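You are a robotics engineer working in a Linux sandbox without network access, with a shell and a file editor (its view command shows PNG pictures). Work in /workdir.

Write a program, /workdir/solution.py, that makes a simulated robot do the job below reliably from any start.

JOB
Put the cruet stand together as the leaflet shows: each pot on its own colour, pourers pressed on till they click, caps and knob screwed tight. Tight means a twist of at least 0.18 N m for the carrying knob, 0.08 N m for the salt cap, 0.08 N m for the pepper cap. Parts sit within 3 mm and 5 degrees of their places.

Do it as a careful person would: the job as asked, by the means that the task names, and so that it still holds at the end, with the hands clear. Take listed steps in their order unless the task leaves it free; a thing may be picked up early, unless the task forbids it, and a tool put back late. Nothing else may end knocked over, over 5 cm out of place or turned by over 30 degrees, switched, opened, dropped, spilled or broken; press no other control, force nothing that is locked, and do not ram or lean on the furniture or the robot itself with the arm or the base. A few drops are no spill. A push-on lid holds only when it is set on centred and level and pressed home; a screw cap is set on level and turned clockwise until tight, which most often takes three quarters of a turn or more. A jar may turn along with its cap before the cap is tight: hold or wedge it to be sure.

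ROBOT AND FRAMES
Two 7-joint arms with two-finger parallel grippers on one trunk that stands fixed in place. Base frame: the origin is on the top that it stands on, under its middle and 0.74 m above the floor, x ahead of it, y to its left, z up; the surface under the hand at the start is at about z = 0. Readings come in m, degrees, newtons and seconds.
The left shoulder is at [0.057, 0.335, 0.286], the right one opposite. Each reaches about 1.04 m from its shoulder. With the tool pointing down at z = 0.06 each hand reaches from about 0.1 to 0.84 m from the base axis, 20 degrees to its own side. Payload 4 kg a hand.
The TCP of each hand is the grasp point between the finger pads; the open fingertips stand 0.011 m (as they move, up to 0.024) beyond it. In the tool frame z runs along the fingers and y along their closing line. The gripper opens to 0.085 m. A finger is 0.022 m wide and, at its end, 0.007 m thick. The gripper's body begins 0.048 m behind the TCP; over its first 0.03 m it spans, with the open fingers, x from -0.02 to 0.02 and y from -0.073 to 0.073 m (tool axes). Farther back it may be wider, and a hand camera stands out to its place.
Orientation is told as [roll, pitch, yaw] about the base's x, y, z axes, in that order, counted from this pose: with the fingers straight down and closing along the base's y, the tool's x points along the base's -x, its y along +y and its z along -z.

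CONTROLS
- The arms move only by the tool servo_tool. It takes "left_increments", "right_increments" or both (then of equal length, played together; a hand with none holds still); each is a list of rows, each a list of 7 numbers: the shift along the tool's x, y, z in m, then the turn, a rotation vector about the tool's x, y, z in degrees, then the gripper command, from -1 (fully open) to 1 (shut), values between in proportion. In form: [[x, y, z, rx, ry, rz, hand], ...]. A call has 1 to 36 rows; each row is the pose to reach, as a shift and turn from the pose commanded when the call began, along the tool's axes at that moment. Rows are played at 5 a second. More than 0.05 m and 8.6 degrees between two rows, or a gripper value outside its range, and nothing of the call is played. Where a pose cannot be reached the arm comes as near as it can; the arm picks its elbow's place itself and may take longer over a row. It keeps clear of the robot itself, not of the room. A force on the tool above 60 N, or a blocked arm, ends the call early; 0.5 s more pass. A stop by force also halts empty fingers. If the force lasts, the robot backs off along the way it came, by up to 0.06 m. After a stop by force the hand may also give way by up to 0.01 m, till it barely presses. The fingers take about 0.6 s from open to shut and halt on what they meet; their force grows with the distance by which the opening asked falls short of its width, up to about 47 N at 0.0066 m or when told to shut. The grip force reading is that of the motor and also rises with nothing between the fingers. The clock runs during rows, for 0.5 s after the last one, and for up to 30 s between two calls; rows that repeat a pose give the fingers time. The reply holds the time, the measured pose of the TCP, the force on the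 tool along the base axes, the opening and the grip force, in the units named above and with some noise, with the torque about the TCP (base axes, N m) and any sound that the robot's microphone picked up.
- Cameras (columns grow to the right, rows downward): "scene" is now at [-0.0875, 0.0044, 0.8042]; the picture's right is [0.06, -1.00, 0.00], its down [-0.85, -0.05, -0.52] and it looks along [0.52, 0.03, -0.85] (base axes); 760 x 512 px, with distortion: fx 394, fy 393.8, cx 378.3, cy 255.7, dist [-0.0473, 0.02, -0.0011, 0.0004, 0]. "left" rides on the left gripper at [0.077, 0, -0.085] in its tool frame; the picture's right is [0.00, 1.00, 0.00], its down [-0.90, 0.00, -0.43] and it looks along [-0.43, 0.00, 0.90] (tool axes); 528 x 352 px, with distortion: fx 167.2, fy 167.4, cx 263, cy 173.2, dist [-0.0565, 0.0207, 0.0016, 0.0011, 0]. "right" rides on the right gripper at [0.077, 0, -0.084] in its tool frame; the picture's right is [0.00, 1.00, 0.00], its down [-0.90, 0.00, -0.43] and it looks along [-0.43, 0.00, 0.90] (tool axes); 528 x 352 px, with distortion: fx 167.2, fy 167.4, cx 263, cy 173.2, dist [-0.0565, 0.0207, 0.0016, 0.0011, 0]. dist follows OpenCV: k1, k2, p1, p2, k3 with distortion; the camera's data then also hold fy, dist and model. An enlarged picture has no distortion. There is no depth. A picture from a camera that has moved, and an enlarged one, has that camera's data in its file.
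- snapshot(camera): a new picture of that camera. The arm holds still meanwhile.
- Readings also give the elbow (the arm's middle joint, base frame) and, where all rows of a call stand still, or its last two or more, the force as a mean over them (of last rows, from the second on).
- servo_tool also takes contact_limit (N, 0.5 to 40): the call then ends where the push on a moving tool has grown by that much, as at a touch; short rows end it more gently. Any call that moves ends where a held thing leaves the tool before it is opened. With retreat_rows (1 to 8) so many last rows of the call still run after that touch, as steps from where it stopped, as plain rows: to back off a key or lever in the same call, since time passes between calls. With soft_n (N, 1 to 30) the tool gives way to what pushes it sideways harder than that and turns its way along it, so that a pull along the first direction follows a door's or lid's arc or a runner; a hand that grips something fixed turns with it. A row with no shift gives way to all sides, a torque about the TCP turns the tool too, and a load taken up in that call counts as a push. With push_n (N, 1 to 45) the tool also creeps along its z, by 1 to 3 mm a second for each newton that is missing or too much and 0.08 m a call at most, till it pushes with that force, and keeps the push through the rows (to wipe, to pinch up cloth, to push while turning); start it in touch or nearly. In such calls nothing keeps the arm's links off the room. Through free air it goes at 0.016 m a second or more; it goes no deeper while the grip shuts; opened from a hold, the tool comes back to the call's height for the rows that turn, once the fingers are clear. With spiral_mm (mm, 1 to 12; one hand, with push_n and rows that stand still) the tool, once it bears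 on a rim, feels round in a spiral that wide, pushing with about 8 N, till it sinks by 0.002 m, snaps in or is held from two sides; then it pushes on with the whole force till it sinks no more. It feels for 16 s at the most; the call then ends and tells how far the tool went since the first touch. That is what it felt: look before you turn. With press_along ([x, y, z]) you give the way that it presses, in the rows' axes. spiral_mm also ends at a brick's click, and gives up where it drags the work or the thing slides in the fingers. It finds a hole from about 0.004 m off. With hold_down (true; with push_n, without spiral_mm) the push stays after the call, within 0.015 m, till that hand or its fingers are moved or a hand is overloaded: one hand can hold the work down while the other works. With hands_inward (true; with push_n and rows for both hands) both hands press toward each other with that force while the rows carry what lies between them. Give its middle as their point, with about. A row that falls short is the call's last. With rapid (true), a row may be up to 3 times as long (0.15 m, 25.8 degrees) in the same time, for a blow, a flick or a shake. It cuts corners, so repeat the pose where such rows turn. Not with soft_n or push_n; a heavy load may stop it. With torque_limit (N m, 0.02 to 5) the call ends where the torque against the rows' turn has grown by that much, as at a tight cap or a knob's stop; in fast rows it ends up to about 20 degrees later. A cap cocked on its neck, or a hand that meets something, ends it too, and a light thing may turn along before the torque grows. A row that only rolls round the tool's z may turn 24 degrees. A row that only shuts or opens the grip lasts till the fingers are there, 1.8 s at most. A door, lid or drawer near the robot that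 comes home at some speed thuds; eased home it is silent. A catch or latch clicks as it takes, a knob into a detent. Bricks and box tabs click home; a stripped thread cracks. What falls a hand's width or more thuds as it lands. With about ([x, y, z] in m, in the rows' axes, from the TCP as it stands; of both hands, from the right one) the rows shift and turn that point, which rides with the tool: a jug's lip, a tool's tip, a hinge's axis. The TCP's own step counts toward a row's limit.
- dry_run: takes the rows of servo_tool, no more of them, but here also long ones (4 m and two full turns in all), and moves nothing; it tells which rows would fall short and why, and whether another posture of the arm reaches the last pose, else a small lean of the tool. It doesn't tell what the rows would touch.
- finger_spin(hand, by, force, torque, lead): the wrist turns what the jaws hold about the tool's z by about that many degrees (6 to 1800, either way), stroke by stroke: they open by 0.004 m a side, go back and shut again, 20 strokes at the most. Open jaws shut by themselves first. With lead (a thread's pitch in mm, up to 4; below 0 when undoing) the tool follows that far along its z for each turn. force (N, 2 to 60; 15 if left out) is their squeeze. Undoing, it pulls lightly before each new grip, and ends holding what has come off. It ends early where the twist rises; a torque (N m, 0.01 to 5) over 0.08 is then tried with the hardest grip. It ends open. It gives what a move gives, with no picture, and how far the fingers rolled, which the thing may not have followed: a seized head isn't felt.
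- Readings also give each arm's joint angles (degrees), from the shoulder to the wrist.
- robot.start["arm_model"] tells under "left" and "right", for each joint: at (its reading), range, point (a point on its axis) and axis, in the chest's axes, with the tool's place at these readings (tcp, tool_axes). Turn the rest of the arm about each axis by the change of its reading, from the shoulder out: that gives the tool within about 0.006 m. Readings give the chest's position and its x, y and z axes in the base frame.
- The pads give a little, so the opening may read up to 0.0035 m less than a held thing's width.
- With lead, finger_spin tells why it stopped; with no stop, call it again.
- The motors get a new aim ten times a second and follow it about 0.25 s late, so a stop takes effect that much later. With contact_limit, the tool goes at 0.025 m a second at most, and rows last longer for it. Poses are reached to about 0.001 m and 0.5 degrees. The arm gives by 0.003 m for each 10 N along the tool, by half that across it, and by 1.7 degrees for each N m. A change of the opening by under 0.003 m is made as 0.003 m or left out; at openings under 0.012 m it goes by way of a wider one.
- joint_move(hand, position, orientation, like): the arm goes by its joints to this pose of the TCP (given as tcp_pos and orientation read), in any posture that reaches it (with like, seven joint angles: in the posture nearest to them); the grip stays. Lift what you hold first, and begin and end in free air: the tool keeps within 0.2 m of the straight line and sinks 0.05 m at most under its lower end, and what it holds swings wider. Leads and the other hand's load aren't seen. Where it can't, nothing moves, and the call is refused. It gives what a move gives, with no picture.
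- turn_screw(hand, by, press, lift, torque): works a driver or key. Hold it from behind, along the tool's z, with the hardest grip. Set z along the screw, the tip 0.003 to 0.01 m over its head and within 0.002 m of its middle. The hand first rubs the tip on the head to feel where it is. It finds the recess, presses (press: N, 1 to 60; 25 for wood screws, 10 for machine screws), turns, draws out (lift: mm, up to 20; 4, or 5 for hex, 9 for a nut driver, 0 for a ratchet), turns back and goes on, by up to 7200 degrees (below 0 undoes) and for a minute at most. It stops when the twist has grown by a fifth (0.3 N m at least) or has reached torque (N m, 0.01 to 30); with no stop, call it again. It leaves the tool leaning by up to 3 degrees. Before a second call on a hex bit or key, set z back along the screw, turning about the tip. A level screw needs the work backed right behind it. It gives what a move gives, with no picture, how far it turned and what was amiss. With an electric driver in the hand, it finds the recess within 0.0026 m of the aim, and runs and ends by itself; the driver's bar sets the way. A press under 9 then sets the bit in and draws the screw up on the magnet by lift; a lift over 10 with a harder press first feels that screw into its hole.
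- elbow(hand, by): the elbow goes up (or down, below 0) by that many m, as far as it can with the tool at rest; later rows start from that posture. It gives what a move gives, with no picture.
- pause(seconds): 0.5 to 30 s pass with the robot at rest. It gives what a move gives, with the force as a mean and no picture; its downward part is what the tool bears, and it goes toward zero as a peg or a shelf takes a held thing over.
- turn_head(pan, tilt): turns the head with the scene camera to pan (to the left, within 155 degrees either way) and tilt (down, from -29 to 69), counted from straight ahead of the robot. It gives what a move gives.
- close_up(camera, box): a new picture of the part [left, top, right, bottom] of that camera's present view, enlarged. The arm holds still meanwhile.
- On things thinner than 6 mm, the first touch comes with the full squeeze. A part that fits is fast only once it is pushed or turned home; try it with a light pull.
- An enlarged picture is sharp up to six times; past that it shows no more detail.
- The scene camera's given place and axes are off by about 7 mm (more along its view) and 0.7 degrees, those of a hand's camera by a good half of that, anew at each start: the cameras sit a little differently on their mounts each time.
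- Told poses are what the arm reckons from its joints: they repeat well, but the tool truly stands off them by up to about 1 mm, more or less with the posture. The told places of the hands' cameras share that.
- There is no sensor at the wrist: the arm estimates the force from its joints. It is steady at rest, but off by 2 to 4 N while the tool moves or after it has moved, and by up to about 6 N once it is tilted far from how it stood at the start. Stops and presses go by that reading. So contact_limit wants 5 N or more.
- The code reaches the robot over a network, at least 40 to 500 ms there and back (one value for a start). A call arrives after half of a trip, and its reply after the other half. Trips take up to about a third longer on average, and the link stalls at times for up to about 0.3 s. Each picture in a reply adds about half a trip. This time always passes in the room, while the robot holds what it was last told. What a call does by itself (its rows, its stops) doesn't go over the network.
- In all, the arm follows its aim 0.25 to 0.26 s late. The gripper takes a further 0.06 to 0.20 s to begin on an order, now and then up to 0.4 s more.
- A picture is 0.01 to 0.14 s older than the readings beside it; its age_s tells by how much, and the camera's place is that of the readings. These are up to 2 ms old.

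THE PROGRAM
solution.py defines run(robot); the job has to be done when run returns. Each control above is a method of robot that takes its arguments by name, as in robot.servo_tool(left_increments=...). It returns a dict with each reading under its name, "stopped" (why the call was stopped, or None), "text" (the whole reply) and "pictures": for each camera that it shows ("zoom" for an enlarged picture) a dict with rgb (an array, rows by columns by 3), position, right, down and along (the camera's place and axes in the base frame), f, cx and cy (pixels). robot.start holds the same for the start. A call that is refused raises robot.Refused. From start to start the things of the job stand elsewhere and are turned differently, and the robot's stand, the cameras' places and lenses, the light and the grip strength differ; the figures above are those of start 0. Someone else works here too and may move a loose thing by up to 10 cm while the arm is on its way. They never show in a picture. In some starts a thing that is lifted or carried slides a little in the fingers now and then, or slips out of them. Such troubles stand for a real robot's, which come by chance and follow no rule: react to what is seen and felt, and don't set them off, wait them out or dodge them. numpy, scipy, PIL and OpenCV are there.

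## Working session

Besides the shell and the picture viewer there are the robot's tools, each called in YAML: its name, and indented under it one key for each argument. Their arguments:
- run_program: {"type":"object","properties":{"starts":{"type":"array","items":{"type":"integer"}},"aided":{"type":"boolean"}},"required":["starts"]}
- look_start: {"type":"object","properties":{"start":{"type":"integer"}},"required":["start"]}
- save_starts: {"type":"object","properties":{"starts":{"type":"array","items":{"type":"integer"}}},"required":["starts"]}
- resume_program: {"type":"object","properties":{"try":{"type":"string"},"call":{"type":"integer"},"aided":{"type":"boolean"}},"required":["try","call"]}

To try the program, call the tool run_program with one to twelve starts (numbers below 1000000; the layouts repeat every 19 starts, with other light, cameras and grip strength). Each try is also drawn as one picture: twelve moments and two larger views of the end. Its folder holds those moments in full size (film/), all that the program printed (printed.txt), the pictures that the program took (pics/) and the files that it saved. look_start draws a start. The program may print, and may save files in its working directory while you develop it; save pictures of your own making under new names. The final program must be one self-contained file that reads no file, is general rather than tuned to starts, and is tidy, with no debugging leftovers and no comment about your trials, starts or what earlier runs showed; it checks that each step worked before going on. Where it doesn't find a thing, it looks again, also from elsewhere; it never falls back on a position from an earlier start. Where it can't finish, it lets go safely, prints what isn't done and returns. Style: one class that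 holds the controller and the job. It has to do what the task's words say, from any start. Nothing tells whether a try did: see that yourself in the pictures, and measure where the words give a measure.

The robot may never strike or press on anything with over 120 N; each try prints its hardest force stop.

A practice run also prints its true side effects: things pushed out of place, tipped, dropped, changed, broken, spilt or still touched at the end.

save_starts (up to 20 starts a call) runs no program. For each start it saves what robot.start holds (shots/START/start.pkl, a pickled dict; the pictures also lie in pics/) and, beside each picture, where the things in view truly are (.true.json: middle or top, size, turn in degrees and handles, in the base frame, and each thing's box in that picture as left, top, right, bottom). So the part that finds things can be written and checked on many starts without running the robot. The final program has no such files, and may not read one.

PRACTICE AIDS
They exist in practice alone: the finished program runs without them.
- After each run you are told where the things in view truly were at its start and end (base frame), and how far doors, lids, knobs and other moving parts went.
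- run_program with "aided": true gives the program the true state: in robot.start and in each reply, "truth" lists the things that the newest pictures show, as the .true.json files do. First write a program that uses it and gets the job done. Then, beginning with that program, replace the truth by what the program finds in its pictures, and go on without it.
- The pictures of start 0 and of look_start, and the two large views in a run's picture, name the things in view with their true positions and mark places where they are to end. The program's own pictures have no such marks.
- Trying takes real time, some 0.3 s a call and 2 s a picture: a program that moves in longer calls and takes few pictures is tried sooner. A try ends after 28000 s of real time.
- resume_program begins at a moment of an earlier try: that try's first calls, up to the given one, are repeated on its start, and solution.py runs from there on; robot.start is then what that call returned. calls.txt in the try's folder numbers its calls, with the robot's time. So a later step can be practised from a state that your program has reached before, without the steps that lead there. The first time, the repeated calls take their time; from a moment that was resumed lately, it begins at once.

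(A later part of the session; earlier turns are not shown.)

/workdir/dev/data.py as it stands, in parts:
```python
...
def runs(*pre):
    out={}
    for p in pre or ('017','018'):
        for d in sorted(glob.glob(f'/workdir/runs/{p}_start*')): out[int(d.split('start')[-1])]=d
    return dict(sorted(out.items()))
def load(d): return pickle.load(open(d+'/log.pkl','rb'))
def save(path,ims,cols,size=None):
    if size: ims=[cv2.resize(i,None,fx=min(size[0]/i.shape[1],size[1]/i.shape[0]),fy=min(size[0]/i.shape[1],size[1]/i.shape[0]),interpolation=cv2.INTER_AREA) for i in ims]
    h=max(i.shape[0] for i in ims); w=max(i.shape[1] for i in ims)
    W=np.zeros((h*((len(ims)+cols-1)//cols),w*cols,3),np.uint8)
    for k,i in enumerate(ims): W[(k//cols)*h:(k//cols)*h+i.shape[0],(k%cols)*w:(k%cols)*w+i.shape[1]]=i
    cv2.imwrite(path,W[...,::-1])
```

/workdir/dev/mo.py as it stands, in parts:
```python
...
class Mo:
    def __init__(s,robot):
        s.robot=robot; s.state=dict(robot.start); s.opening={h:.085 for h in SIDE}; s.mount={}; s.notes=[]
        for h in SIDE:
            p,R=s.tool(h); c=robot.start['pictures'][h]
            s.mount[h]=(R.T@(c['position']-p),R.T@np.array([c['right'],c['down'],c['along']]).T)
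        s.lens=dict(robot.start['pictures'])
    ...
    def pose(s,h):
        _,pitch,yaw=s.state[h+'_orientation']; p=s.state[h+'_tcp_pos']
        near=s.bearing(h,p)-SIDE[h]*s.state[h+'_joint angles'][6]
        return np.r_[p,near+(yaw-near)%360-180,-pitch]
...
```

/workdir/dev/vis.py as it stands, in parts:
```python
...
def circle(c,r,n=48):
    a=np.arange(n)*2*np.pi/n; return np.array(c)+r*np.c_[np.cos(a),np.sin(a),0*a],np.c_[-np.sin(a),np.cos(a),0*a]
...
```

View /tmp/a.png

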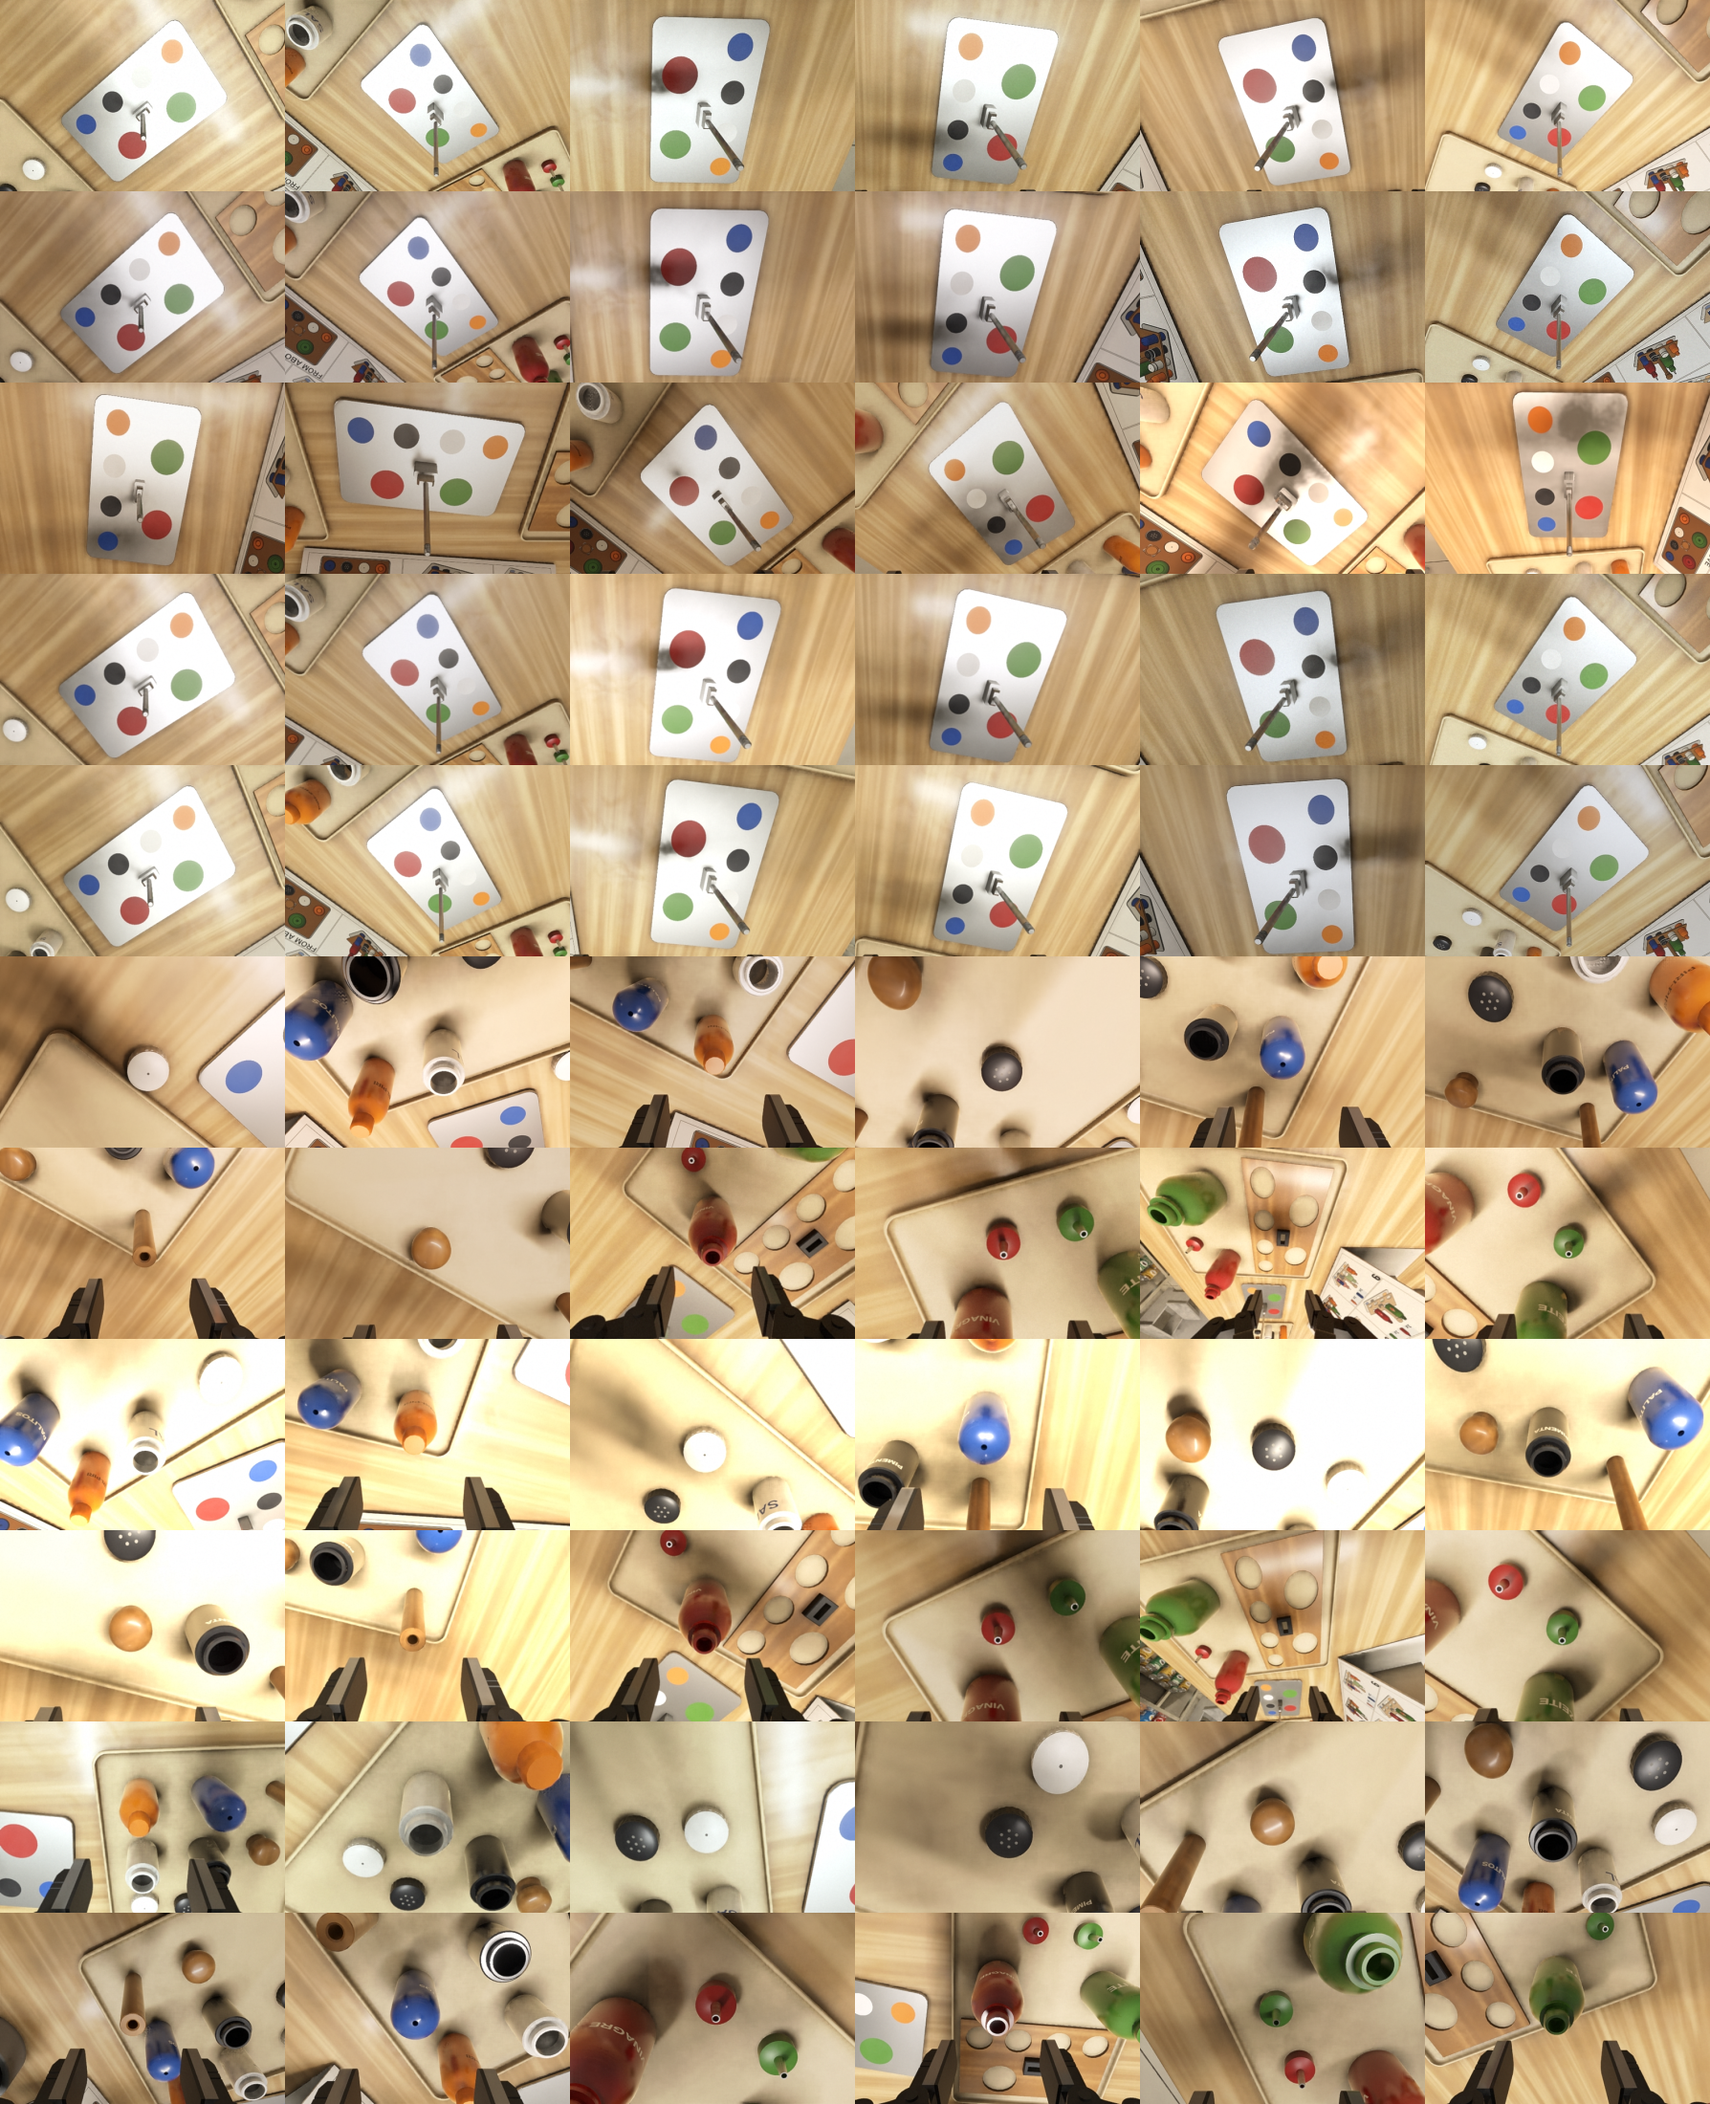

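```bash
cd /workdir/dev; cat > vi.py <<'E'
import cv2
import numpy as np
from types import SimpleNamespace
from scipy.optimize import least_squares
from scipy.ndimage import maximum_filter
from scipy.spatial.transform import Rotation
MM=1e-3
UP=np.array([0,0,1.])
def turn(deg): return Rotation.from_euler('z',deg,degrees=True).as_matrix()
def unit(v): return v/np.maximum(np.linalg.norm(v,axis=-1,keepdims=True),1e-12)
def shape(profile,bore=0): return SimpleNamespace(profile=np.array(profile)*MM,bore=bore*MM)
SHAPES={
 'post':shape([(3,52),(3,157)]),
 'sleeve':shape([(9,0),(9,100)],3.5),
 'knob':shape([(12,0),(12,11),(15,13),(15,23),(13.5,26),(9,29),(0,30.5)]),
 'cruet':shape([(24,0),(24,70),(22.5,77),(18.5,85),(12.5,93),(12.5,100),(9,100),(9,110)],6.5),
 'pourer':shape([(13,0),(13,15),(3.5,17),(2.3,38)]),
 'shaker':shape([(17,0),(17,52),(13,52),(13,60)],11),
 'cap':shape([(17,0),(17,10.5),(12,12.5),(0,14)]),
 'bottle':shape([(17,0),(17,58),(15.5,63),(8.5,72),(8.5,86)]),
 'pot':shape([(17,0),(17,62),(15.5,66.5),(11,70.5),(0,73)],2),
}
PARTS={'handle sleeve':('sleeve','brown'),'carrying knob':('knob','brown'),'oil cruet':('cruet','green'),'vinegar cruet':('cruet','red'),'oil pourer':('pourer','green'),'vinegar pourer':('pourer','red'),
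 'salt shaker':('shaker','white'),'pepper shaker':('shaker','black'),'salt cap':('cap','white'),'pepper cap':('cap','black'),'piri-piri bottle':('bottle','orange'),'toothpick pot':('pot','blue')}
SPOTS={'green':(-46,32,21.8,24.5),'red':(46,32,21.8,24.5),'orange':(-79,-36,14.8,17.5),'white':(-27,-36,14.8,17.5),'black':(27,-36,14.8,17.5),'blue':(79,-36,14.8,17.5)}
def ring(x,y,z,r,gap=.003):
    a=np.linspace(0,2*np.pi,max(8,int(2*np.pi*r/gap)),endpoint=False); c,s=np.cos(a),np.sin(a)
    return np.c_[x+r*c,y+r*s,z+0*a,-s,c,0*a]
def rectangle(a,b,z,corner,gap=.004):
    out=[]
    for half,off,deg in((a,b,0),(b,a,90),(a,b,180),(b,a,270)):
        t=np.arange(-half+corner,half-corner+1e-9,gap); o=np.ones_like(t); R=turn(deg)
        out.append(np.c_[np.c_[t,-off*o,z*o]@R.T,np.c_[o,0*o,0*o]@R.T])
    return np.vstack(out)
class Vi:
    def __init__(s): s.trim={c:np.zeros(6) for c in('left','right','scene')}
    def view(s,camera,p):
        image=cv2.GaussianBlur(p['rgb'].astype(np.float32),(0,0),.8)
        axes=Rotation.from_matrix(np.array([p['right'],p['down'],p['along']]).T).as_matrix()
        return SimpleNamespace(camera=camera,rgb=p['rgb'],image=image,grain=s.grain(image),axes=axes,origin=np.array(p['position']),f=p['f'],centre=np.array([p['cx'],p['cy']]))
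    @staticmethod
    def grain(image,faint=4.):
        gx,gy=(cv2.Sobel(image,-1,*d,scale=1/8) for d in((1,0),(0,1)))
        xx,yy,xy=(gx*gx).sum(2),(gy*gy).sum(2),(gx*gy).sum(2)
        return np.dstack([xx-yy,2*xy])/(xx+yy+faint**2)[...,None]
    def eye(s,v): return v.origin+v.axes@s.trim[v.camera][:3]
    def project(s,v,P,trim=None):
        t=s.trim[v.camera] if trim is None else trim
        q=((P-v.origin)@v.axes-t[:3])@Rotation.from_rotvec(t[3:]).as_matrix()
        return v.centre+v.f*q[...,:2]/np.maximum(q[...,2:],1e-3)
    @staticmethod
    def sample(image,px):
        px=px.astype(np.float32)
        return cv2.remap(image,px.reshape(len(px),-1,2),None,cv2.INTER_LINEAR).reshape(*px.shape[:-1],-1)
    @staticmethod
    def hidden(P,eye,sh,margin):
        r,z=sh.profile.T; zs=np.r_[np.arange(z[0],z[-1],.002),z[1:]-1e-6]; rs=np.interp(zs,z+1e-9*np.arange(len(z)),r)+margin
        t=(zs-P[:,2:])/(eye[2]-P[:,2:])
        xy=P[:,None,:2]+t[...,None]*(eye-P)[:,None,:2]
        return ((t>1e-4)&(t<1)&(np.linalg.norm(xy,axis=2)<rs)).any(1)
    def solid(s,sh,eye,gap=.003):
        """outline of an upright solid at the origin as seen from eye"""
        pr=sh.profile; d=np.diff(pr,axis=0); ang=np.r_[0,np.arctan2(d[:,1],d[:,0]),np.pi]
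        out=[ring(0,0,z,r,gap) for (r,z),b in zip(pr,np.abs(np.diff(ang))) if b>.7 and r>0]
        if sh.bore: out.append(ring(0,0,pr[-1,1],sh.bore,gap))
        D=np.hypot(*eye[:2]); az=np.arctan2(eye[1],eye[0])
        k=np.r_[0,np.cumsum(np.linalg.norm(d,axis=1))]; t=np.arange(0,k[-1],.0001)
        r,z=np.interp(t,k,pr[:,0]),np.interp(t,k,pr[:,1])
        # slope: blended across gentle bends
        i=np.searchsorted(k,t,'right')-1; f=(t-k[i])/(k[i+1]-k[i]); bend=np.diff(ang); soft=np.where(np.abs(bend)>.7,0,bend)
        ln=np.r_[1e9,np.diff(k),1e9]; share=ln[1:]/(ln[1:]+ln[:-1]); w=np.where(np.abs(d[:,0])<1e-9,0,1); w=np.r_[0,w,0]; share=np.where(w[1:]+w[:-1]>0,w[1:]/np.maximum(w[1:]+w[:-1],1),.5)
        a=ang[i+1]-soft[i]*share[i]*(1-f)+soft[i+1]*(1-share[i+1])*f
        nr,nz=np.sin(a),-np.cos(a); c=(r-nz*(eye[2]-z)/np.where(np.abs(nr)<1e-6,1e-6,nr))/D; ok=np.abs(c)<1
        for side in(-1,1):
            ph=az+side*np.arccos(c[ok]); P=np.c_[r[ok]*np.cos(ph),r[ok]*np.sin(ph),z[ok]]; N=np.c_[nr[ok]*np.cos(ph),nr[ok]*np.sin(ph),nz[ok]]
            if len(P):
                run=np.r_[0,np.cumsum(np.linalg.norm(np.cross(np.diff(P,axis=0),unit(eye)),axis=1))]; j=np.unique((run/gap+.5).astype(int),return_index=True)[1][1:]
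                out.append(np.c_[P,unit(np.cross(N,eye-P))][j])
        out=np.vstack(out)
        return out[~s.hidden(out[:,:3],eye,sh,-.0004)]
    def normals(s,v,P,T):
        px=s.project(v,P); t=unit(s.project(v,P+1e-4*T)-px); return px,np.stack([t[...,1],-t[...,0]],-1)
    @staticmethod
    def doubled(n): return np.stack([n[...,0]**2-n[...,1]**2,2*n[...,0]*n[...,1]],-1)
    def edges(s,v,px,n,span):
        k=np.arange(-span-1,span+1.01,.5); line=px[:,None]+k[:,None]*n[:,None]
        c=s.sample(v.image,line); g=np.linalg.norm(c[:,2:]-c[:,:-2],axis=2)
        agree=(s.sample(v.grain,line[:,2:-2])*s.doubled(n)[:,None]).sum(2)
        lo,mid,hi=g[:,:-2],g[:,1:-1],g[:,2:]; k=k[2:-2]
        merit=((mid>=lo)&(mid>=hi))*np.maximum(agree,0)*np.sqrt(mid)*np.exp(-(k/span)**2)
        at=np.arange(len(px)),merit.argmax(1)
        off=k[at[1]]+.25*(lo[at]-hi[at])/np.minimum(lo[at]-2*mid[at]+hi[at],-1e-6)
        return px+np.clip(off,-span-1,span+1)[:,None]*n,np.where(merit[at]>0,agree[at],0)
    @staticmethod
    def placed(pose,outline):
        R=Rotation.from_euler('xyz',pose[3:6],degrees=True).as_matrix()
        return pose[:3]+outline[:,:3]@R.T,outline[:,3:]@R.T
    def inside(s,v,px): return ((px>3)&(px<np.array(v.image.shape[1::-1])-4)).all(-1)
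    def fit(s,views,outlines,pose,free,spans=(5,3,2,2),trim=None):
        """pose: x y z rx ry rz; free: prior spread of each (0 = fixed); trim: spread of the camera's trim"""
        cam=views[0].camera; start=np.r_[pose,s.trim[cam]]; spread=np.r_[free,np.zeros(6) if trim is None else trim]; on=spread>0; x=np.zeros(on.sum())
        def full(x): q=start.copy(); q[on]+=x*spread[on]; return q
        for span in spans:
            q=full(x); seen=[]
            for v,o in zip(views,outlines):
                px,n=s.normals(v,*s.placed(q,o)); ok=s.inside(v,px)
                if ok.any(): seen.append((v,o[ok],n[ok],*s.edges(v,px[ok],n[ok],span)))
            if len(seen)<len(views): return SimpleNamespace(pose=np.array(pose),support=np.zeros(len(views)),error=np.inf)
            def misses(x):
                q=full(x); return [((s.project(v,s.placed(q,o)[0],q[6:] if v.camera==cam else None)-e)*n).sum(1) for v,o,n,e,w in seen]
            w0=np.concatenate([t[4] for t in seen])
            for _ in range(3):
                r=np.concatenate(misses(x)); J=np.array([(np.concatenate(misses(x+1e-4*e))-r)/1e-4 for e in np.eye(len(x))]).T
                w=w0/(1+(r/(.3*span))**2)**2; H=J.T@(w[:,None]*J)+np.eye(len(x))
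                x=x-np.linalg.solve(H,J.T@(w*r)+x)
            s.trim[cam]=full(x)[6:]
        r=misses(x); sd=np.zeros(12); sd[on]=np.sqrt(np.diag(np.linalg.inv(H)))*spread[on]
        return SimpleNamespace(pose=full(x)[:6],support=np.array([np.sum((np.abs(m)<1)*t[4])/len(o) for m,t,o in zip(r,seen,outlines)]),error=np.hypot(*sd[:2]),sd=sd,seen=seen,r=r)
    def flat_search(s,v,outline,z,centre,reach,yaws,cell=.0015):
        size=np.linalg.norm(outline[:,:2],axis=1).max(); h=int(size/cell)+2; k=np.arange(-int(reach/cell)-h,int(reach/cell)+h+1)*cell
        G=np.dstack([*np.meshgrid(centre[0]+k,centre[1]+k),np.full((len(k),)*2,z)]); px=s.project(v,G)
        scale=v.f*cell/np.linalg.norm(s.eye(v)-[*centre[:2],z])
        top=s.sample(cv2.GaussianBlur(v.image,(0,0),max(.4*scale,.1)),px); g=s.grain(top,6.)*cv2.erode(s.inside(v,px).astype(np.uint8),None)[...,None]
        best=[]
        for yaw in yaws:
            P,T=s.placed(np.array([0,0,0,0,0,yaw]),outline); i=np.rint(P/cell).astype(int)+h; K=np.zeros((2*h+1,2*h+1,2),np.float32)
            K[i[:,1],i[:,0]]=-s.doubled(T[:,:2])
            m=cv2.matchTemplate(g,K,cv2.TM_CCORR); _,peak,_,(a,b)=cv2.minMaxLoc(m)
            best.append((peak/len(P),*G[b+h,a+h,:2],yaw))
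        return max(best),best
    def foot_marks(s,gap=.003): return np.vstack([ring(x*MM,y*MM,.006,r*MM,gap) for x,y,r,_ in SPOTS.values()])
    def foot_outline(s,v,pose):
        eye=turn(pose[5]).T@(s.eye(v)-pose[:3]); m=s.foot_marks()
        m=m[~s.hidden(m[:,:3],eye,shape([(16,6),(16,30),(11,30),(11,46),(3,46),(3,157)]),.001)]
        p=s.solid(SHAPES['post'],eye); return np.vstack([m,p[p[:,2]>.053]])
    def plate_marks(s,gap=.003):
        return np.vstack([ring(x*MM,y*MM,.004,r*MM,gap)*[1,1,1,-1,-1,1] for x,y,_,r in SPOTS.values()]+[rectangle(.104,.063,.004,.012,gap)])
    def plate_outline(s,v,pose,mode=0):
        eye=turn(pose[5]).T@(s.eye(v)-pose[:3]); m=s.plate_marks()
        wall=(np.cross(m[:,3:],UP)*(eye-m[:,:3])).sum(1)>0
        low=m[wall]-[0,0,.004,0,0,0]
        m=[np.vstack([m,low]),np.vstack([m[~wall],low]),m,m[~wall]][mode]
        return m[~s.hidden(m[:,:3],eye,shape([(17,0),(17,16)]),.001)]
def overlay(s,v,P,w=None,scale=2,crop=None):
    im=cv2.resize(v.rgb,None,fx=scale,fy=scale,interpolation=cv2.INTER_CUBIC); px=(s.project(v,P)+.5)*scale-.5
    for i,p in enumerate(px):
        if 0<=p[0]<im.shape[1]-1 and 0<=p[1]<im.shape[0]-1: cv2.circle(im,(int(round(p[0])),int(round(p[1]))),1 if scale>2 else 0,(0,255,255) if w is None or w[i] else (255,0,255),-1)
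    if crop:
        lo=np.maximum(px.min(0)-crop,0).astype(int); hi=(px.max(0)+crop).astype(int); im=im[lo[1]:hi[1],lo[0]:hi[0]]
    return im
E
cat > t1.py <<'E'
from vi import *; from data import *; import time
np.set_printoptions(precision=2,suppress=True,linewidth=170)
cal={}
for st,d in runs().items():
    L,_=load(d); s=Vi(); t0=time.time()
    v=s.view('scene',L[1]['pic']); T=L[1]['truth']
    res=[]
    for name,marks,z in(('cruet stand foot',s.foot_marks(),.006),('holder plate',s.plate_marks(),.008)):
        b,all_=s.flat_search(v,marks,z,[.45,0],.45,np.arange(0,360,2))
        second=max(a[0] for a in all_ if abs((a[3]-b[3]+180)%360-180)>15)
        res.append('%.2f/%.2f d%s y%.0f'%(b[0],second,np.round((np.array(b[1:3])-T[name]['centre'][:2])*1e3),b[3]-T[name]['yaw']))
    print(st,res,'%.1fs'%(time.time()-t0))
E
python3 t1.py
```

```text
1 ['0.94/0.87 d[-4. -6.] y0', '0.83/0.63 d[-7. -2.] y0'] 11.2s
2 ['0.96/0.58 d[15. -2.] y0', '0.86/0.40 d[15.  1.] y0'] 10.8s
4 ['0.96/0.54 d[ 3. 11.] y0', '0.84/0.40 d[6. 9.] y0'] 14.5s
5 ['0.96/0.54 d[10.  8.] y0', '0.84/0.39 d[9. 3.] y0'] 12.5s
6 ['0.96/0.54 d[-15. -11.] y0', '0.86/0.41 d[-17.  -9.] y0'] 10.9s
7 ['0.96/0.56 d[-21.  12.] y0', '0.86/0.41 d[-20.  14.] y0'] 12.1s
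8 ['0.90/0.53 d[-5.  7.] y0', '0.83/0.42 d[-4.  9.] y1'] 11.5s
9 ['0.91/0.55 d[-17.   4.] y-1', '0.84/0.43 d[-16.   8.] y0'] 13.4s
10 ['0.95/0.54 d[-1. 16.] y-1', '0.85/0.40 d[-5. 18.] y0'] 17.5s
11 ['0.95/0.56 d[-13.  -5.] y0', '0.88/0.41 d[-11.  -2.] y0'] 15.4s
12 ['0.88/0.65 d[-26.  -4.] y-1', '0.81/0.46 d[-27.   3.] y0'] 10.6s
13 ['0.96/0.56 d[14.  0.] y1', '0.81/0.39 d[15. -3.] y0'] 11.6s
15 ['0.89/0.51 d[-6. -5.] y-1', '0.82/0.40 d[-7. -6.] y-1'] 14.7s
16 ['0.87/0.48 d[-19. -11.] y-1', '0.83/0.42 d[-25.  -9.] y-1'] 13.1s
18 ['0.93/0.52 d[ 5. 11.] y1', '0.81/0.39 d[ 7. 12.] y0'] 15.1s
```

```bash
cd /workdir/dev; cat > t2.py <<'E'
from vi import *; from data import *; import time
np.set_printoptions(precision=2,suppress=True,linewidth=200)
cal={}
for st,d in runs().items():
    L,_=load(d); s=Vi(); out={}
    for h in('left','right'):
        E=[e for e in L if e['tag']=='foot' and e['cam']==h]; T=E[-1]['truth']['cruet stand foot']
        E=[e for e in E if e['truth']['cruet stand foot']['centre']==T['centre']]
        V=[s.view(h,e['pic']) for e in E]; g=np.array([*T['centre'][:2],0,0,0,T['yaw']])
        # each view alone, then together
        single=[]; trims=[]
        for v in V:
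            b,_=s.flat_search(v,s.foot_marks(),.006,g,.02,g[5]+np.arange(-4,5,2)); single.append(b)
        # corner correspondences from single fits
        P=s.foot_marks(.02); obs=[]
        for v,b in zip(V,single):
            p=np.array([b[1],b[2],0,0,0,b[3]]); f=s.fit([v],[s.foot_outline(v,p)],p,[.005,.005,.005,1,1,3],spans=(6,4,2))
            obs.append(s.project(v,s.placed(f.pose,P)[0]))
        def res(x): return np.concatenate([(s.project(v,s.placed(np.array([x[0],x[1],0,0,0,x[2]]),P)[0],x[3:])-o).ravel() for v,o in zip(V,obs)]+[x[3:]/[.005,.005,.005,.01,.01,.01]])
        x=least_squares(res,np.r_[g[[0,1,5]],np.zeros(6)],x_scale=[.001,.001,1]+[.001]*6).x
        s.trim[h]=x[3:]; p=np.array([x[0],x[1],0,0,0,x[2]])
        f=s.fit(V,[s.foot_outline(v,p) for v in V],p,[.005,.005,0,0,0,3],spans=(4,3,2),trim=[.005]*3+[.01]*3)
        per=np.array([s.fit([v],[s.foot_outline(v,f.pose)],f.pose,[.005,.005,0,0,0,3],spans=(3,2)).pose-f.pose for v in V])
        print(st,h[0],len(V),'foot err',(f.pose[:2]-g[:2])*1e3,'%.1f'%(f.pose[5]-g[5]),'trim',s.trim[h][:3]*1e3,np.degrees(s.trim[h][3:]),'sup %.2f'%f.support.min(),'view rms %.2f'%(1e3*np.sqrt((per[:,:2]**2).sum(1).mean())))
        out[h]=(s.trim[h].copy(),f.pose)
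    cal[st]=out
pickle.dump(cal,open('/tmp/cal.pkl','wb'))
E
python3 t2.py
```

```text
1 l 7 foot err [-0.29  0.58] 0.2 trim [ 1.67  1.   -5.69] [0.07 0.18 0.43] sup 0.88 view rms 0.21
1 r 7 foot err [-0.03  0.76] 0.2 trim [-2.96  2.35  4.7 ] [-0.32  0.04  0.74] sup 0.88 view rms 0.19
2 l 7 foot err [-0.87 -0.39] 0.3 trim [-1.13  1.16 -6.47] [-0.1   0.1   0.12] sup 0.86 view rms 0.15
2 r 7 foot err [-0.36 -0.48] 0.3 trim [-0.86  1.08 -4.46] [-0.25  0.52  0.21] sup 0.89 view rms 0.17
4 l 7 foot err [ 0.57 -0.71] -0.1 trim [-4.39 -0.35 -2.51] [-0.18 -0.03  0.15] sup 0.89 view rms 0.29
4 r 7 foot err [0.24 0.66] 0.0 trim [-0.48  1.33 -9.77] [-0.03  0.39  0.14] sup 0.87 view rms 0.27
5 l 7 foot err [ 0.49 -1.24] -0.2 trim [ 0.7  -0.55 -6.76] [-0.36  0.1   0.1 ] sup 0.89 view rms 0.22
5 r 7 foot err [0.46 0.84] 0.0 trim [3.14 1.03 0.59] [ 0.07 -0.04 -0.2 ] sup 0.87 view rms 0.29
6 l 7 foot err [-0.5   0.63] 0.2 trim [ 1.82 -3.34 14.8 ] [ 0.5  -0.06 -0.17] sup 0.88 view rms 0.17
6 r 7 foot err [-0.79  0.25] 0.1 trim [-0.26 -3.59 -3.94] [ 0.02 -0.11 -0.41] sup 0.87 view rms 0.28
7 l 7 foot err [2.4  0.98] 0.1 trim [ 3.69  0.87 -1.8 ] [-0.01 -0.15  0.03] sup 0.55 view rms 0.49
7 r 7 foot err [-0.46  0.07] -0.1 trim [ 2.55 -1.03  4.22] [ 0.47  0.39 -0.24] sup 0.88 view rms 0.28
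8 l 7 foot err [ 0.54 -1.29] -0.0 trim [-4.8  -0.65 -2.26] [-0.37  0.25  0.32] sup 0.79 view rms 0.28
8 r 7 foot err [0.78 0.61] -0.0 trim [-0.73  2.94  4.81] [ 0.09 -0.24  0.13] sup 0.85 view rms 0.26
9 l 4 foot err [0.5  0.15] 0.0 trim [ 1.73  0.16 -2.71] [0.01 0.21 0.16] sup 0.42 view rms 0.15
9 r 7 foot err [ 0.09 -0.05] 0.1 trim [-1.75  2.37  6.08] [-0.03 -0.23  0.09] sup 0.65 view rms 0.26
10 l 7 foot err [-0.45 -0.23] 0.3 trim [-0.81 -2.22  6.91] [-0.16 -0.22  0.04] sup 0.87 view rms 0.18
10 r 7 foot err [ 0.04 -0.92] 0.2 trim [-1.72  2.39  3.57] [ 0.31 -0.2   0.  ] sup 0.87 view rms 0.32
11 l 7 foot err [0.63 0.06] 0.2 trim [1.13 4.96 1.59] [ 0.16 -0.17  0.02] sup 0.89 view rms 0.28
11 r 7 foot err [ 0.05 -0.16] 0.2 trim [-0.7  -4.89  0.35] [ 0.05 -0.   -0.42] sup 0.87 view rms 0.25
12 l 7 foot err [0.15 0.01] 0.3 trim [ 2.13 -0.01 -3.59] [ 0.02 -0.35 -0.11] sup 0.87 view rms 0.15
12 r 7 foot err [ 0.23 -0.05] 0.3 trim [ 1.37 -0.8  -6.29] [ 0.17 -0.22  0.11] sup 0.87 view rms 0.23
13 l 7 foot err [ 0.85 -0.04] 0.4 trim [1.27 0.54 6.02] [ 0.45 -0.59  0.01] sup 0.86 view rms 0.19
13 r 7 foot err [ 1.08 -0.27] 0.4 trim [ 3.83 -2.68  3.72] [0.03 0.12 0.03] sup 0.88 view rms 0.20
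15 l 7 foot err [-0.43 -0.1 ] -0.0 trim [1.72 0.69 3.39] [-0.2   0.14  0.12] sup 0.83 view rms 0.24
15 r 7 foot err [-1.71  0.36] 0.3 trim [ 0.33 -0.77  1.6 ] [0.01 0.33 0.02] sup 0.83 view rms 0.32
16 l 7 foot err [-1.31 -0.31] -0.1 trim [ 0.96 -2.57  1.16] [0.21 0.06 0.35] sup 0.91 view rms 0.16
16 r 7 foot err [-0.18 -0.41] -0.2 trim [ 0.04 -1.02  7.5 ] [-0.21 -0.07 -0.4 ] sup 0.89 view rms 0.20
18 l 7 foot err [-0.62  0.73] 0.1 trim [-4.93  2.67 -3.87] [ 0.09 -0.09 -0.14] sup 0.87 view rms 0.18
18 r 7 foot err [-0.31 -0.2 ] -0.0 trim [-3.84 -3.14  8.82] [-0.04 -0.53 -0.57] sup 0.87 view rms 0.27
```

```bash
cd /workdir/dev; cat > t3.py <<'E'
from vi import *; from data import *; import time,collections
np.set_printoptions(precision=2,suppress=True,linewidth=200)
cal=pickle.load(open('/tmp/cal.pkl','rb')); E=collections.defaultdict(list); ims=collections.defaultdict(list)
for st,d in runs().items():
    L,_=load(d); s=Vi()
    for h in cal[st]: s.trim[h]=cal[st][h][0]
    for e in L:
        if e['tag'] not in PARTS: continue
        sh=SHAPES[PARTS[e['tag']][0]]; T=e['truth'][e['tag']]; g=np.array([*T['centre'][:2],T['foot_top_z'][0],0,0,0]); v=s.view(e['cam'],e['pic'])
        o=s.solid(sh,s.eye(v)-g[:3],.002); f=s.fit([v],[o],g,[.003,.003,0,0,0,0])
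        f3=s.fit([v],[o],f.pose,[.01,.01,.01,0,0,0],spans=(2,2))
        off=cal[st][e['cam']][1][:2]-np.array(L[-1]['truth']['cruet stand foot']['centre'][:2])
        err=(f.pose[:2]-g[:2])*1e3; a=unit((g[:3]-s.eye(v))[:2])
        E[PARTS[e['tag']][0]].append([err@a,np.cross(np.r_[a,0],np.r_[err,0])[2],f.support[0],f.error*1e3,(f3.pose[2]-g[2])*1e3,st])
        ims[PARTS[e['tag']][0]].append(overlay(s,v,s.placed(f.pose,o)[0],(np.abs(f.r[0])<1)&(f.seen[0][4]>.3) if len(f.r[0])==len(o) else None,3,25))
for k,a in E.items():
    a=np.array(a); print('%-7s'%k,len(a),'along %.2f±%.2f across %.2f±%.2f'%(a[:,0].mean(),a[:,0].std(),a[:,1].mean(),a[:,1].std()),'sup med %.2f min %.2f(%d)'%(np.median(a[:,2]),a[:,2].min(),a[a[:,2].argmin(),5]),'sd max %.2f'%a[:,3].max(),'z %.1f±%.1f'%(a[:,4].mean(),a[:,4].std()),'worst',np.hypot(a[:,0],a[:,1]).max().round(1))
save('/tmp/a.png',[cv2.resize(i,None,fx=330/i.shape[0],fy=330/i.shape[0],interpolation=cv2.INTER_AREA)[:,:330] for k in ims for i in ims[k][1::len(ims[k])//3][:3]],6)
E
python3 t3.py
```

```text
shaker  30 along 0.02±0.40 across -0.00±0.43 sup med 0.50 min 0.22(7) sd max 0.22 z -1.1±1.0 worst 1.0
bottle  15 along -0.02±0.49 across -0.01±0.56 sup med 0.41 min 0.26(16) sd max 0.24 z -1.1±1.3 worst 1.1
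cap     30 along 0.55±0.57 across 0.08±0.59 sup med 0.73 min 0.18(15) sd max 0.31 z -1.6±0.9 worst 1.8
pot     15 along 0.13±0.61 across -0.04±0.45 sup med 0.60 min 0.32(7) sd max 0.21 z -1.9±0.7 worst 1.3
sleeve  15 along -0.10±0.63 across -0.06±0.50 sup med 0.73 min 0.54(9) sd max 0.23 z -2.2±0.8 worst 1.7
knob    15 along 0.69±0.61 across -0.07±0.43 sup med 0.64 min 0.36(7) sd max 0.27 z 2.3±0.9 worst 1.8
cruet   30 along 0.14±0.35 across 0.01±0.43 sup med 0.39 min 0.30(10) sd max 0.18 z -0.9±0.9 worst 1.0
pourer  30 along -0.22±0.56 across 0.01±0.54 sup med 0.72 min 0.64(6) sd max 0.15 z -2.2±0.4 worst 1.5
```

View /tmp/a.png

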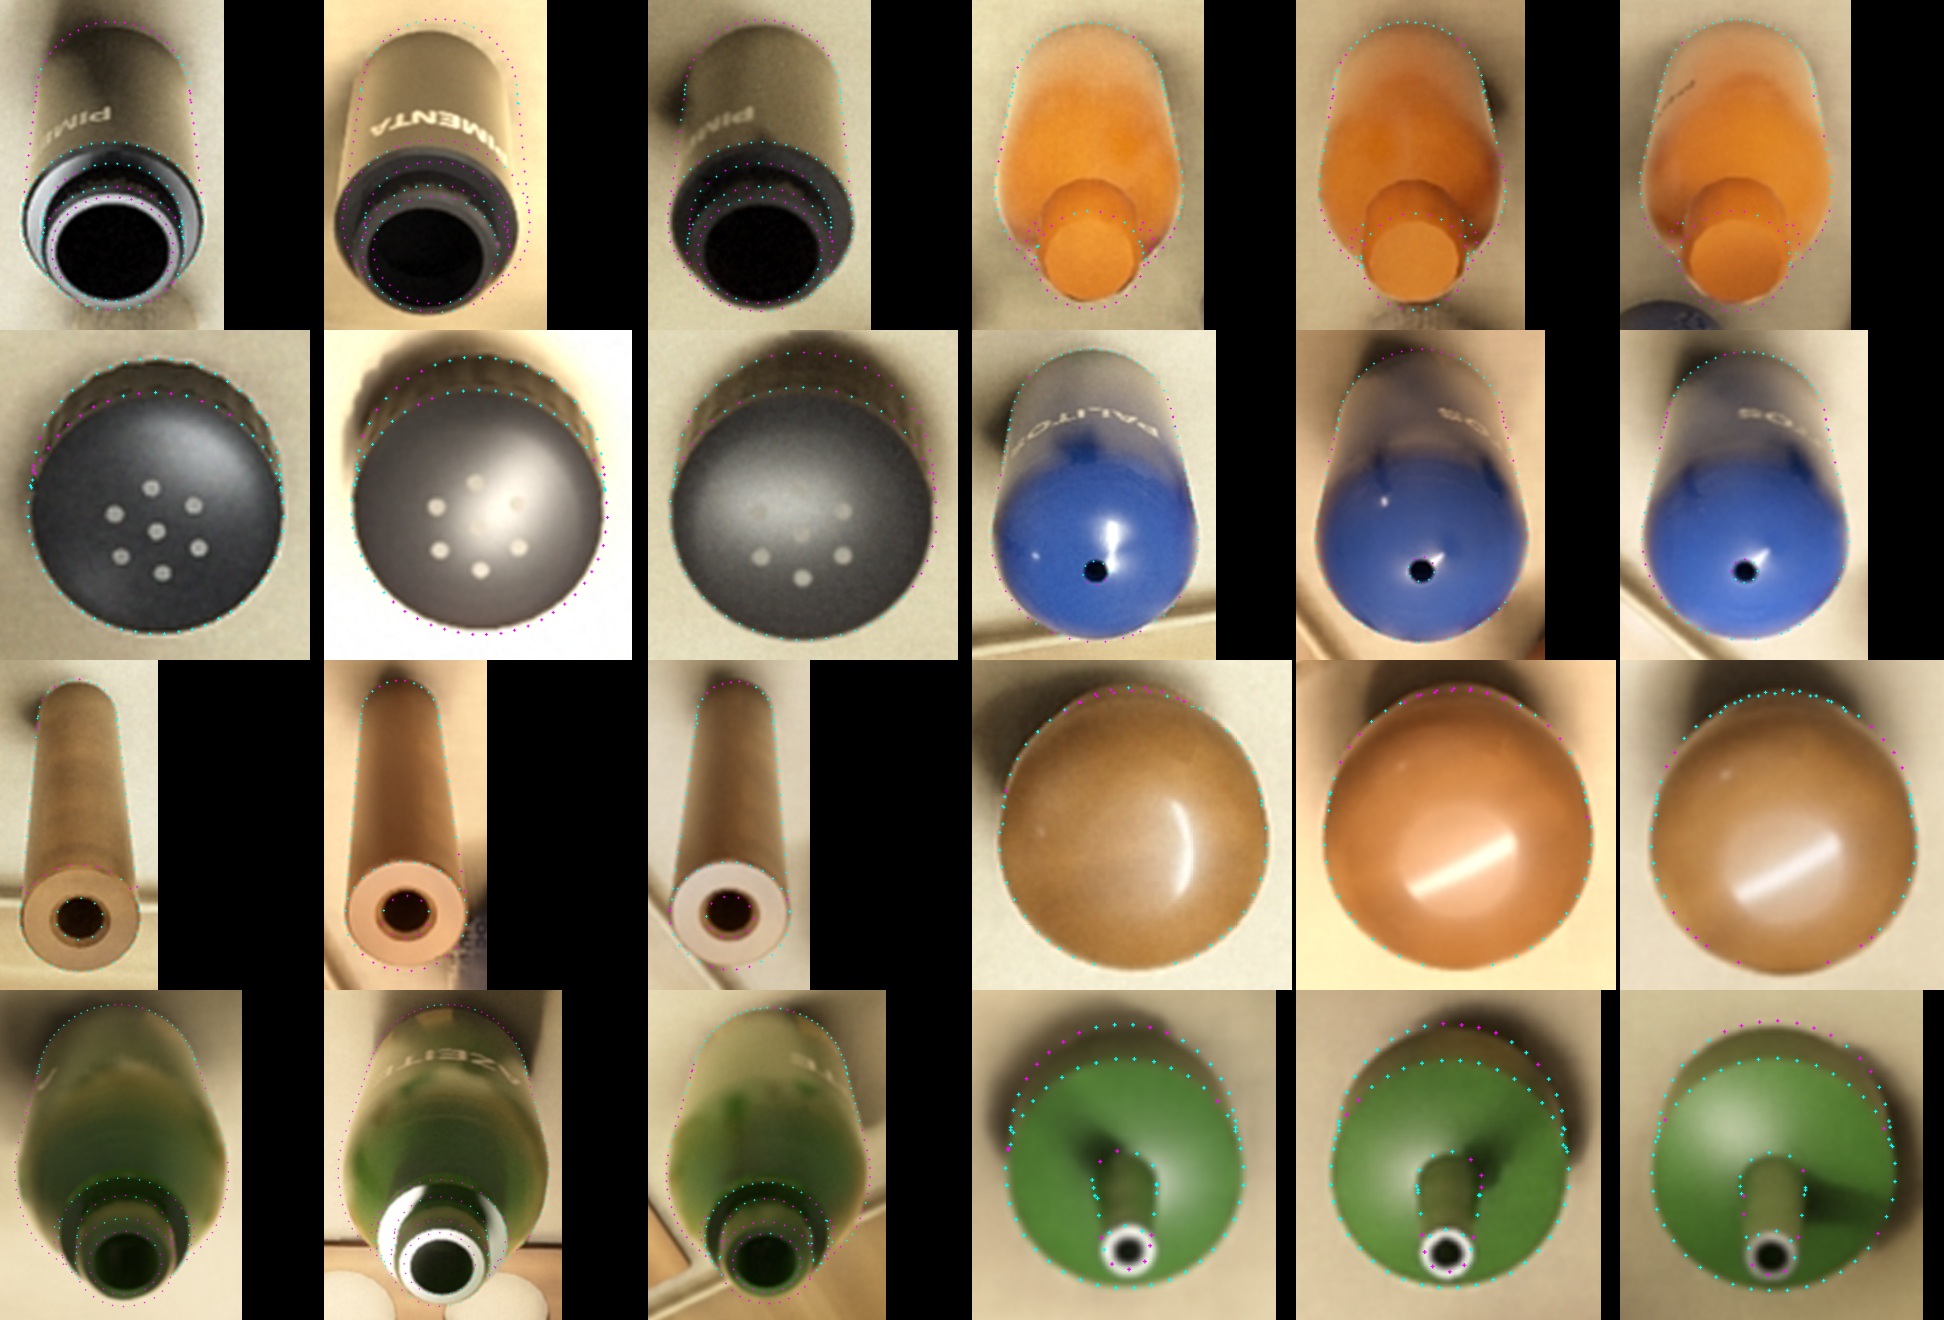

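```bash
cd /workdir/dev; cat > t4.py <<'E'
from vi import *; from data import *; import collections
np.set_printoptions(precision=1,suppress=True,linewidth=200)
cal=pickle.load(open('/tmp/cal.pkl','rb')); D=collections.defaultdict(list)
for st,d in runs().items():
    L,_=load(d); s=Vi()
    for h in cal[st]: s.trim[h]=cal[st][h][0]
    for e in L:
        if e['tag'] not in PARTS or (st==7 and e['cam']=='left'): continue
        T=e['truth'][e['tag']]; D[PARTS[e['tag']][0]].append([s,s.view(e['cam'],e['pic']),np.array([*T['centre'][:2],T['foot_top_z'][0],0,0,0])])
M={'sleeve':(lambda a:shape([(a[0],0),(a[0],100)],a[1]),[9,4.5]),
 'knob':(lambda a:shape([(a[0],0),(a[0],11),(a[1],a[2]),(a[1],a[3]),(a[4],27),(a[5],30.3),(0,30.5)]),[12,15,13,22,12.5,7]),
 'cruet':(lambda a:shape([(a[0],0),(a[0],a[1]),(a[2],78),(a[3],86),(a[4],a[5]),(a[4],a[6]),(a[7],a[6]),(a[7],110)],a[8]),[24,68,21,16.5,12.2,93,100,8.5,6.5]),
 'pourer':(lambda a:shape([(a[0],0),(a[0],a[1]),(a[2],a[3]),(a[4],38)]),[13,15,3.5,17,2.5]),
 'shaker':(lambda a:shape([(a[0],0),(a[0],a[1]),(a[2],a[1]),(a[2],60)],a[3]),[17,52,12,10]),
 'cap':(lambda a:shape([(a[0],0),(a[0],a[1]),(12,a[2]),(0,14)]),[17,10.5,12.5]),
 'bottle':(lambda a:shape([(a[0],0),(a[0],a[1]),(a[2],62),(a[3],a[4]),(a[3],86)]),[17,55,14.5,7.5,70]),
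 'pot':(lambda a:shape([(a[0],0),(a[0],a[1]),(a[2],66),(a[3],70.5),(0,73)],2),[17,60,15,10])}
for k,(mk,a) in M.items():
    a=np.array(a,float); X=D[k][::2] if len(D[k])>20 else D[k]
    def score(a):
        sh=mk(a); t=0
        for s,v,g in X:
            o=s.solid(sh,s.eye(v)-g[:3],.002); px,n=s.normals(v,*s.placed(g,o)); c=s.sample(v.image,px[:,None]+np.array([-.7,.7])[:,None]*n[:,None]); t+=np.sqrt(np.linalg.norm(c[:,0]-c[:,1],axis=1)).mean()
        return t/len(X)
    for it in range(3):
        sup=[]
        for x in X:
            s,v,g=x; f=s.fit([v],[s.solid(mk(a),s.eye(v)-g[:3],.002)],g,[.003,.003,0,0,0,0],spans=(4,2,2)); x[2]=f.pose; sup.append(f.support[0])
        for i in range(len(a)):
            c=[a+np.eye(len(a))[i]*d for d in np.array([0,-.2,.2,-.5,.5,-1,1])*(2 if a[i]>25 else 1)]; a=c[int(np.argmax([score(b) for b in c]))]
    print(k,a,'sup %.2f'%np.median(sup),flush=True)
E
python3 t4.py
```

```text
sleeve [8.8 4.3] sup 0.80
knob [12.7 15.2 14.2 23.  13.3  7. ] sup 0.85
cruet [ 24.   65.4  20.5  15.5  12.4  94.  100.4   7.8   5.8] sup 0.69
pourer [12.8 15.   3.5 18.2  1.5] sup 0.76
shaker [17.  51.2 10.2 10.2] sup 0.64
cap [16.8 10.7 12.5] sup 0.83
bottle [17.  57.4 13.7  7.1 74.4] sup 0.61
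pot [17.  60.  15.  11.2] sup 0.75
```

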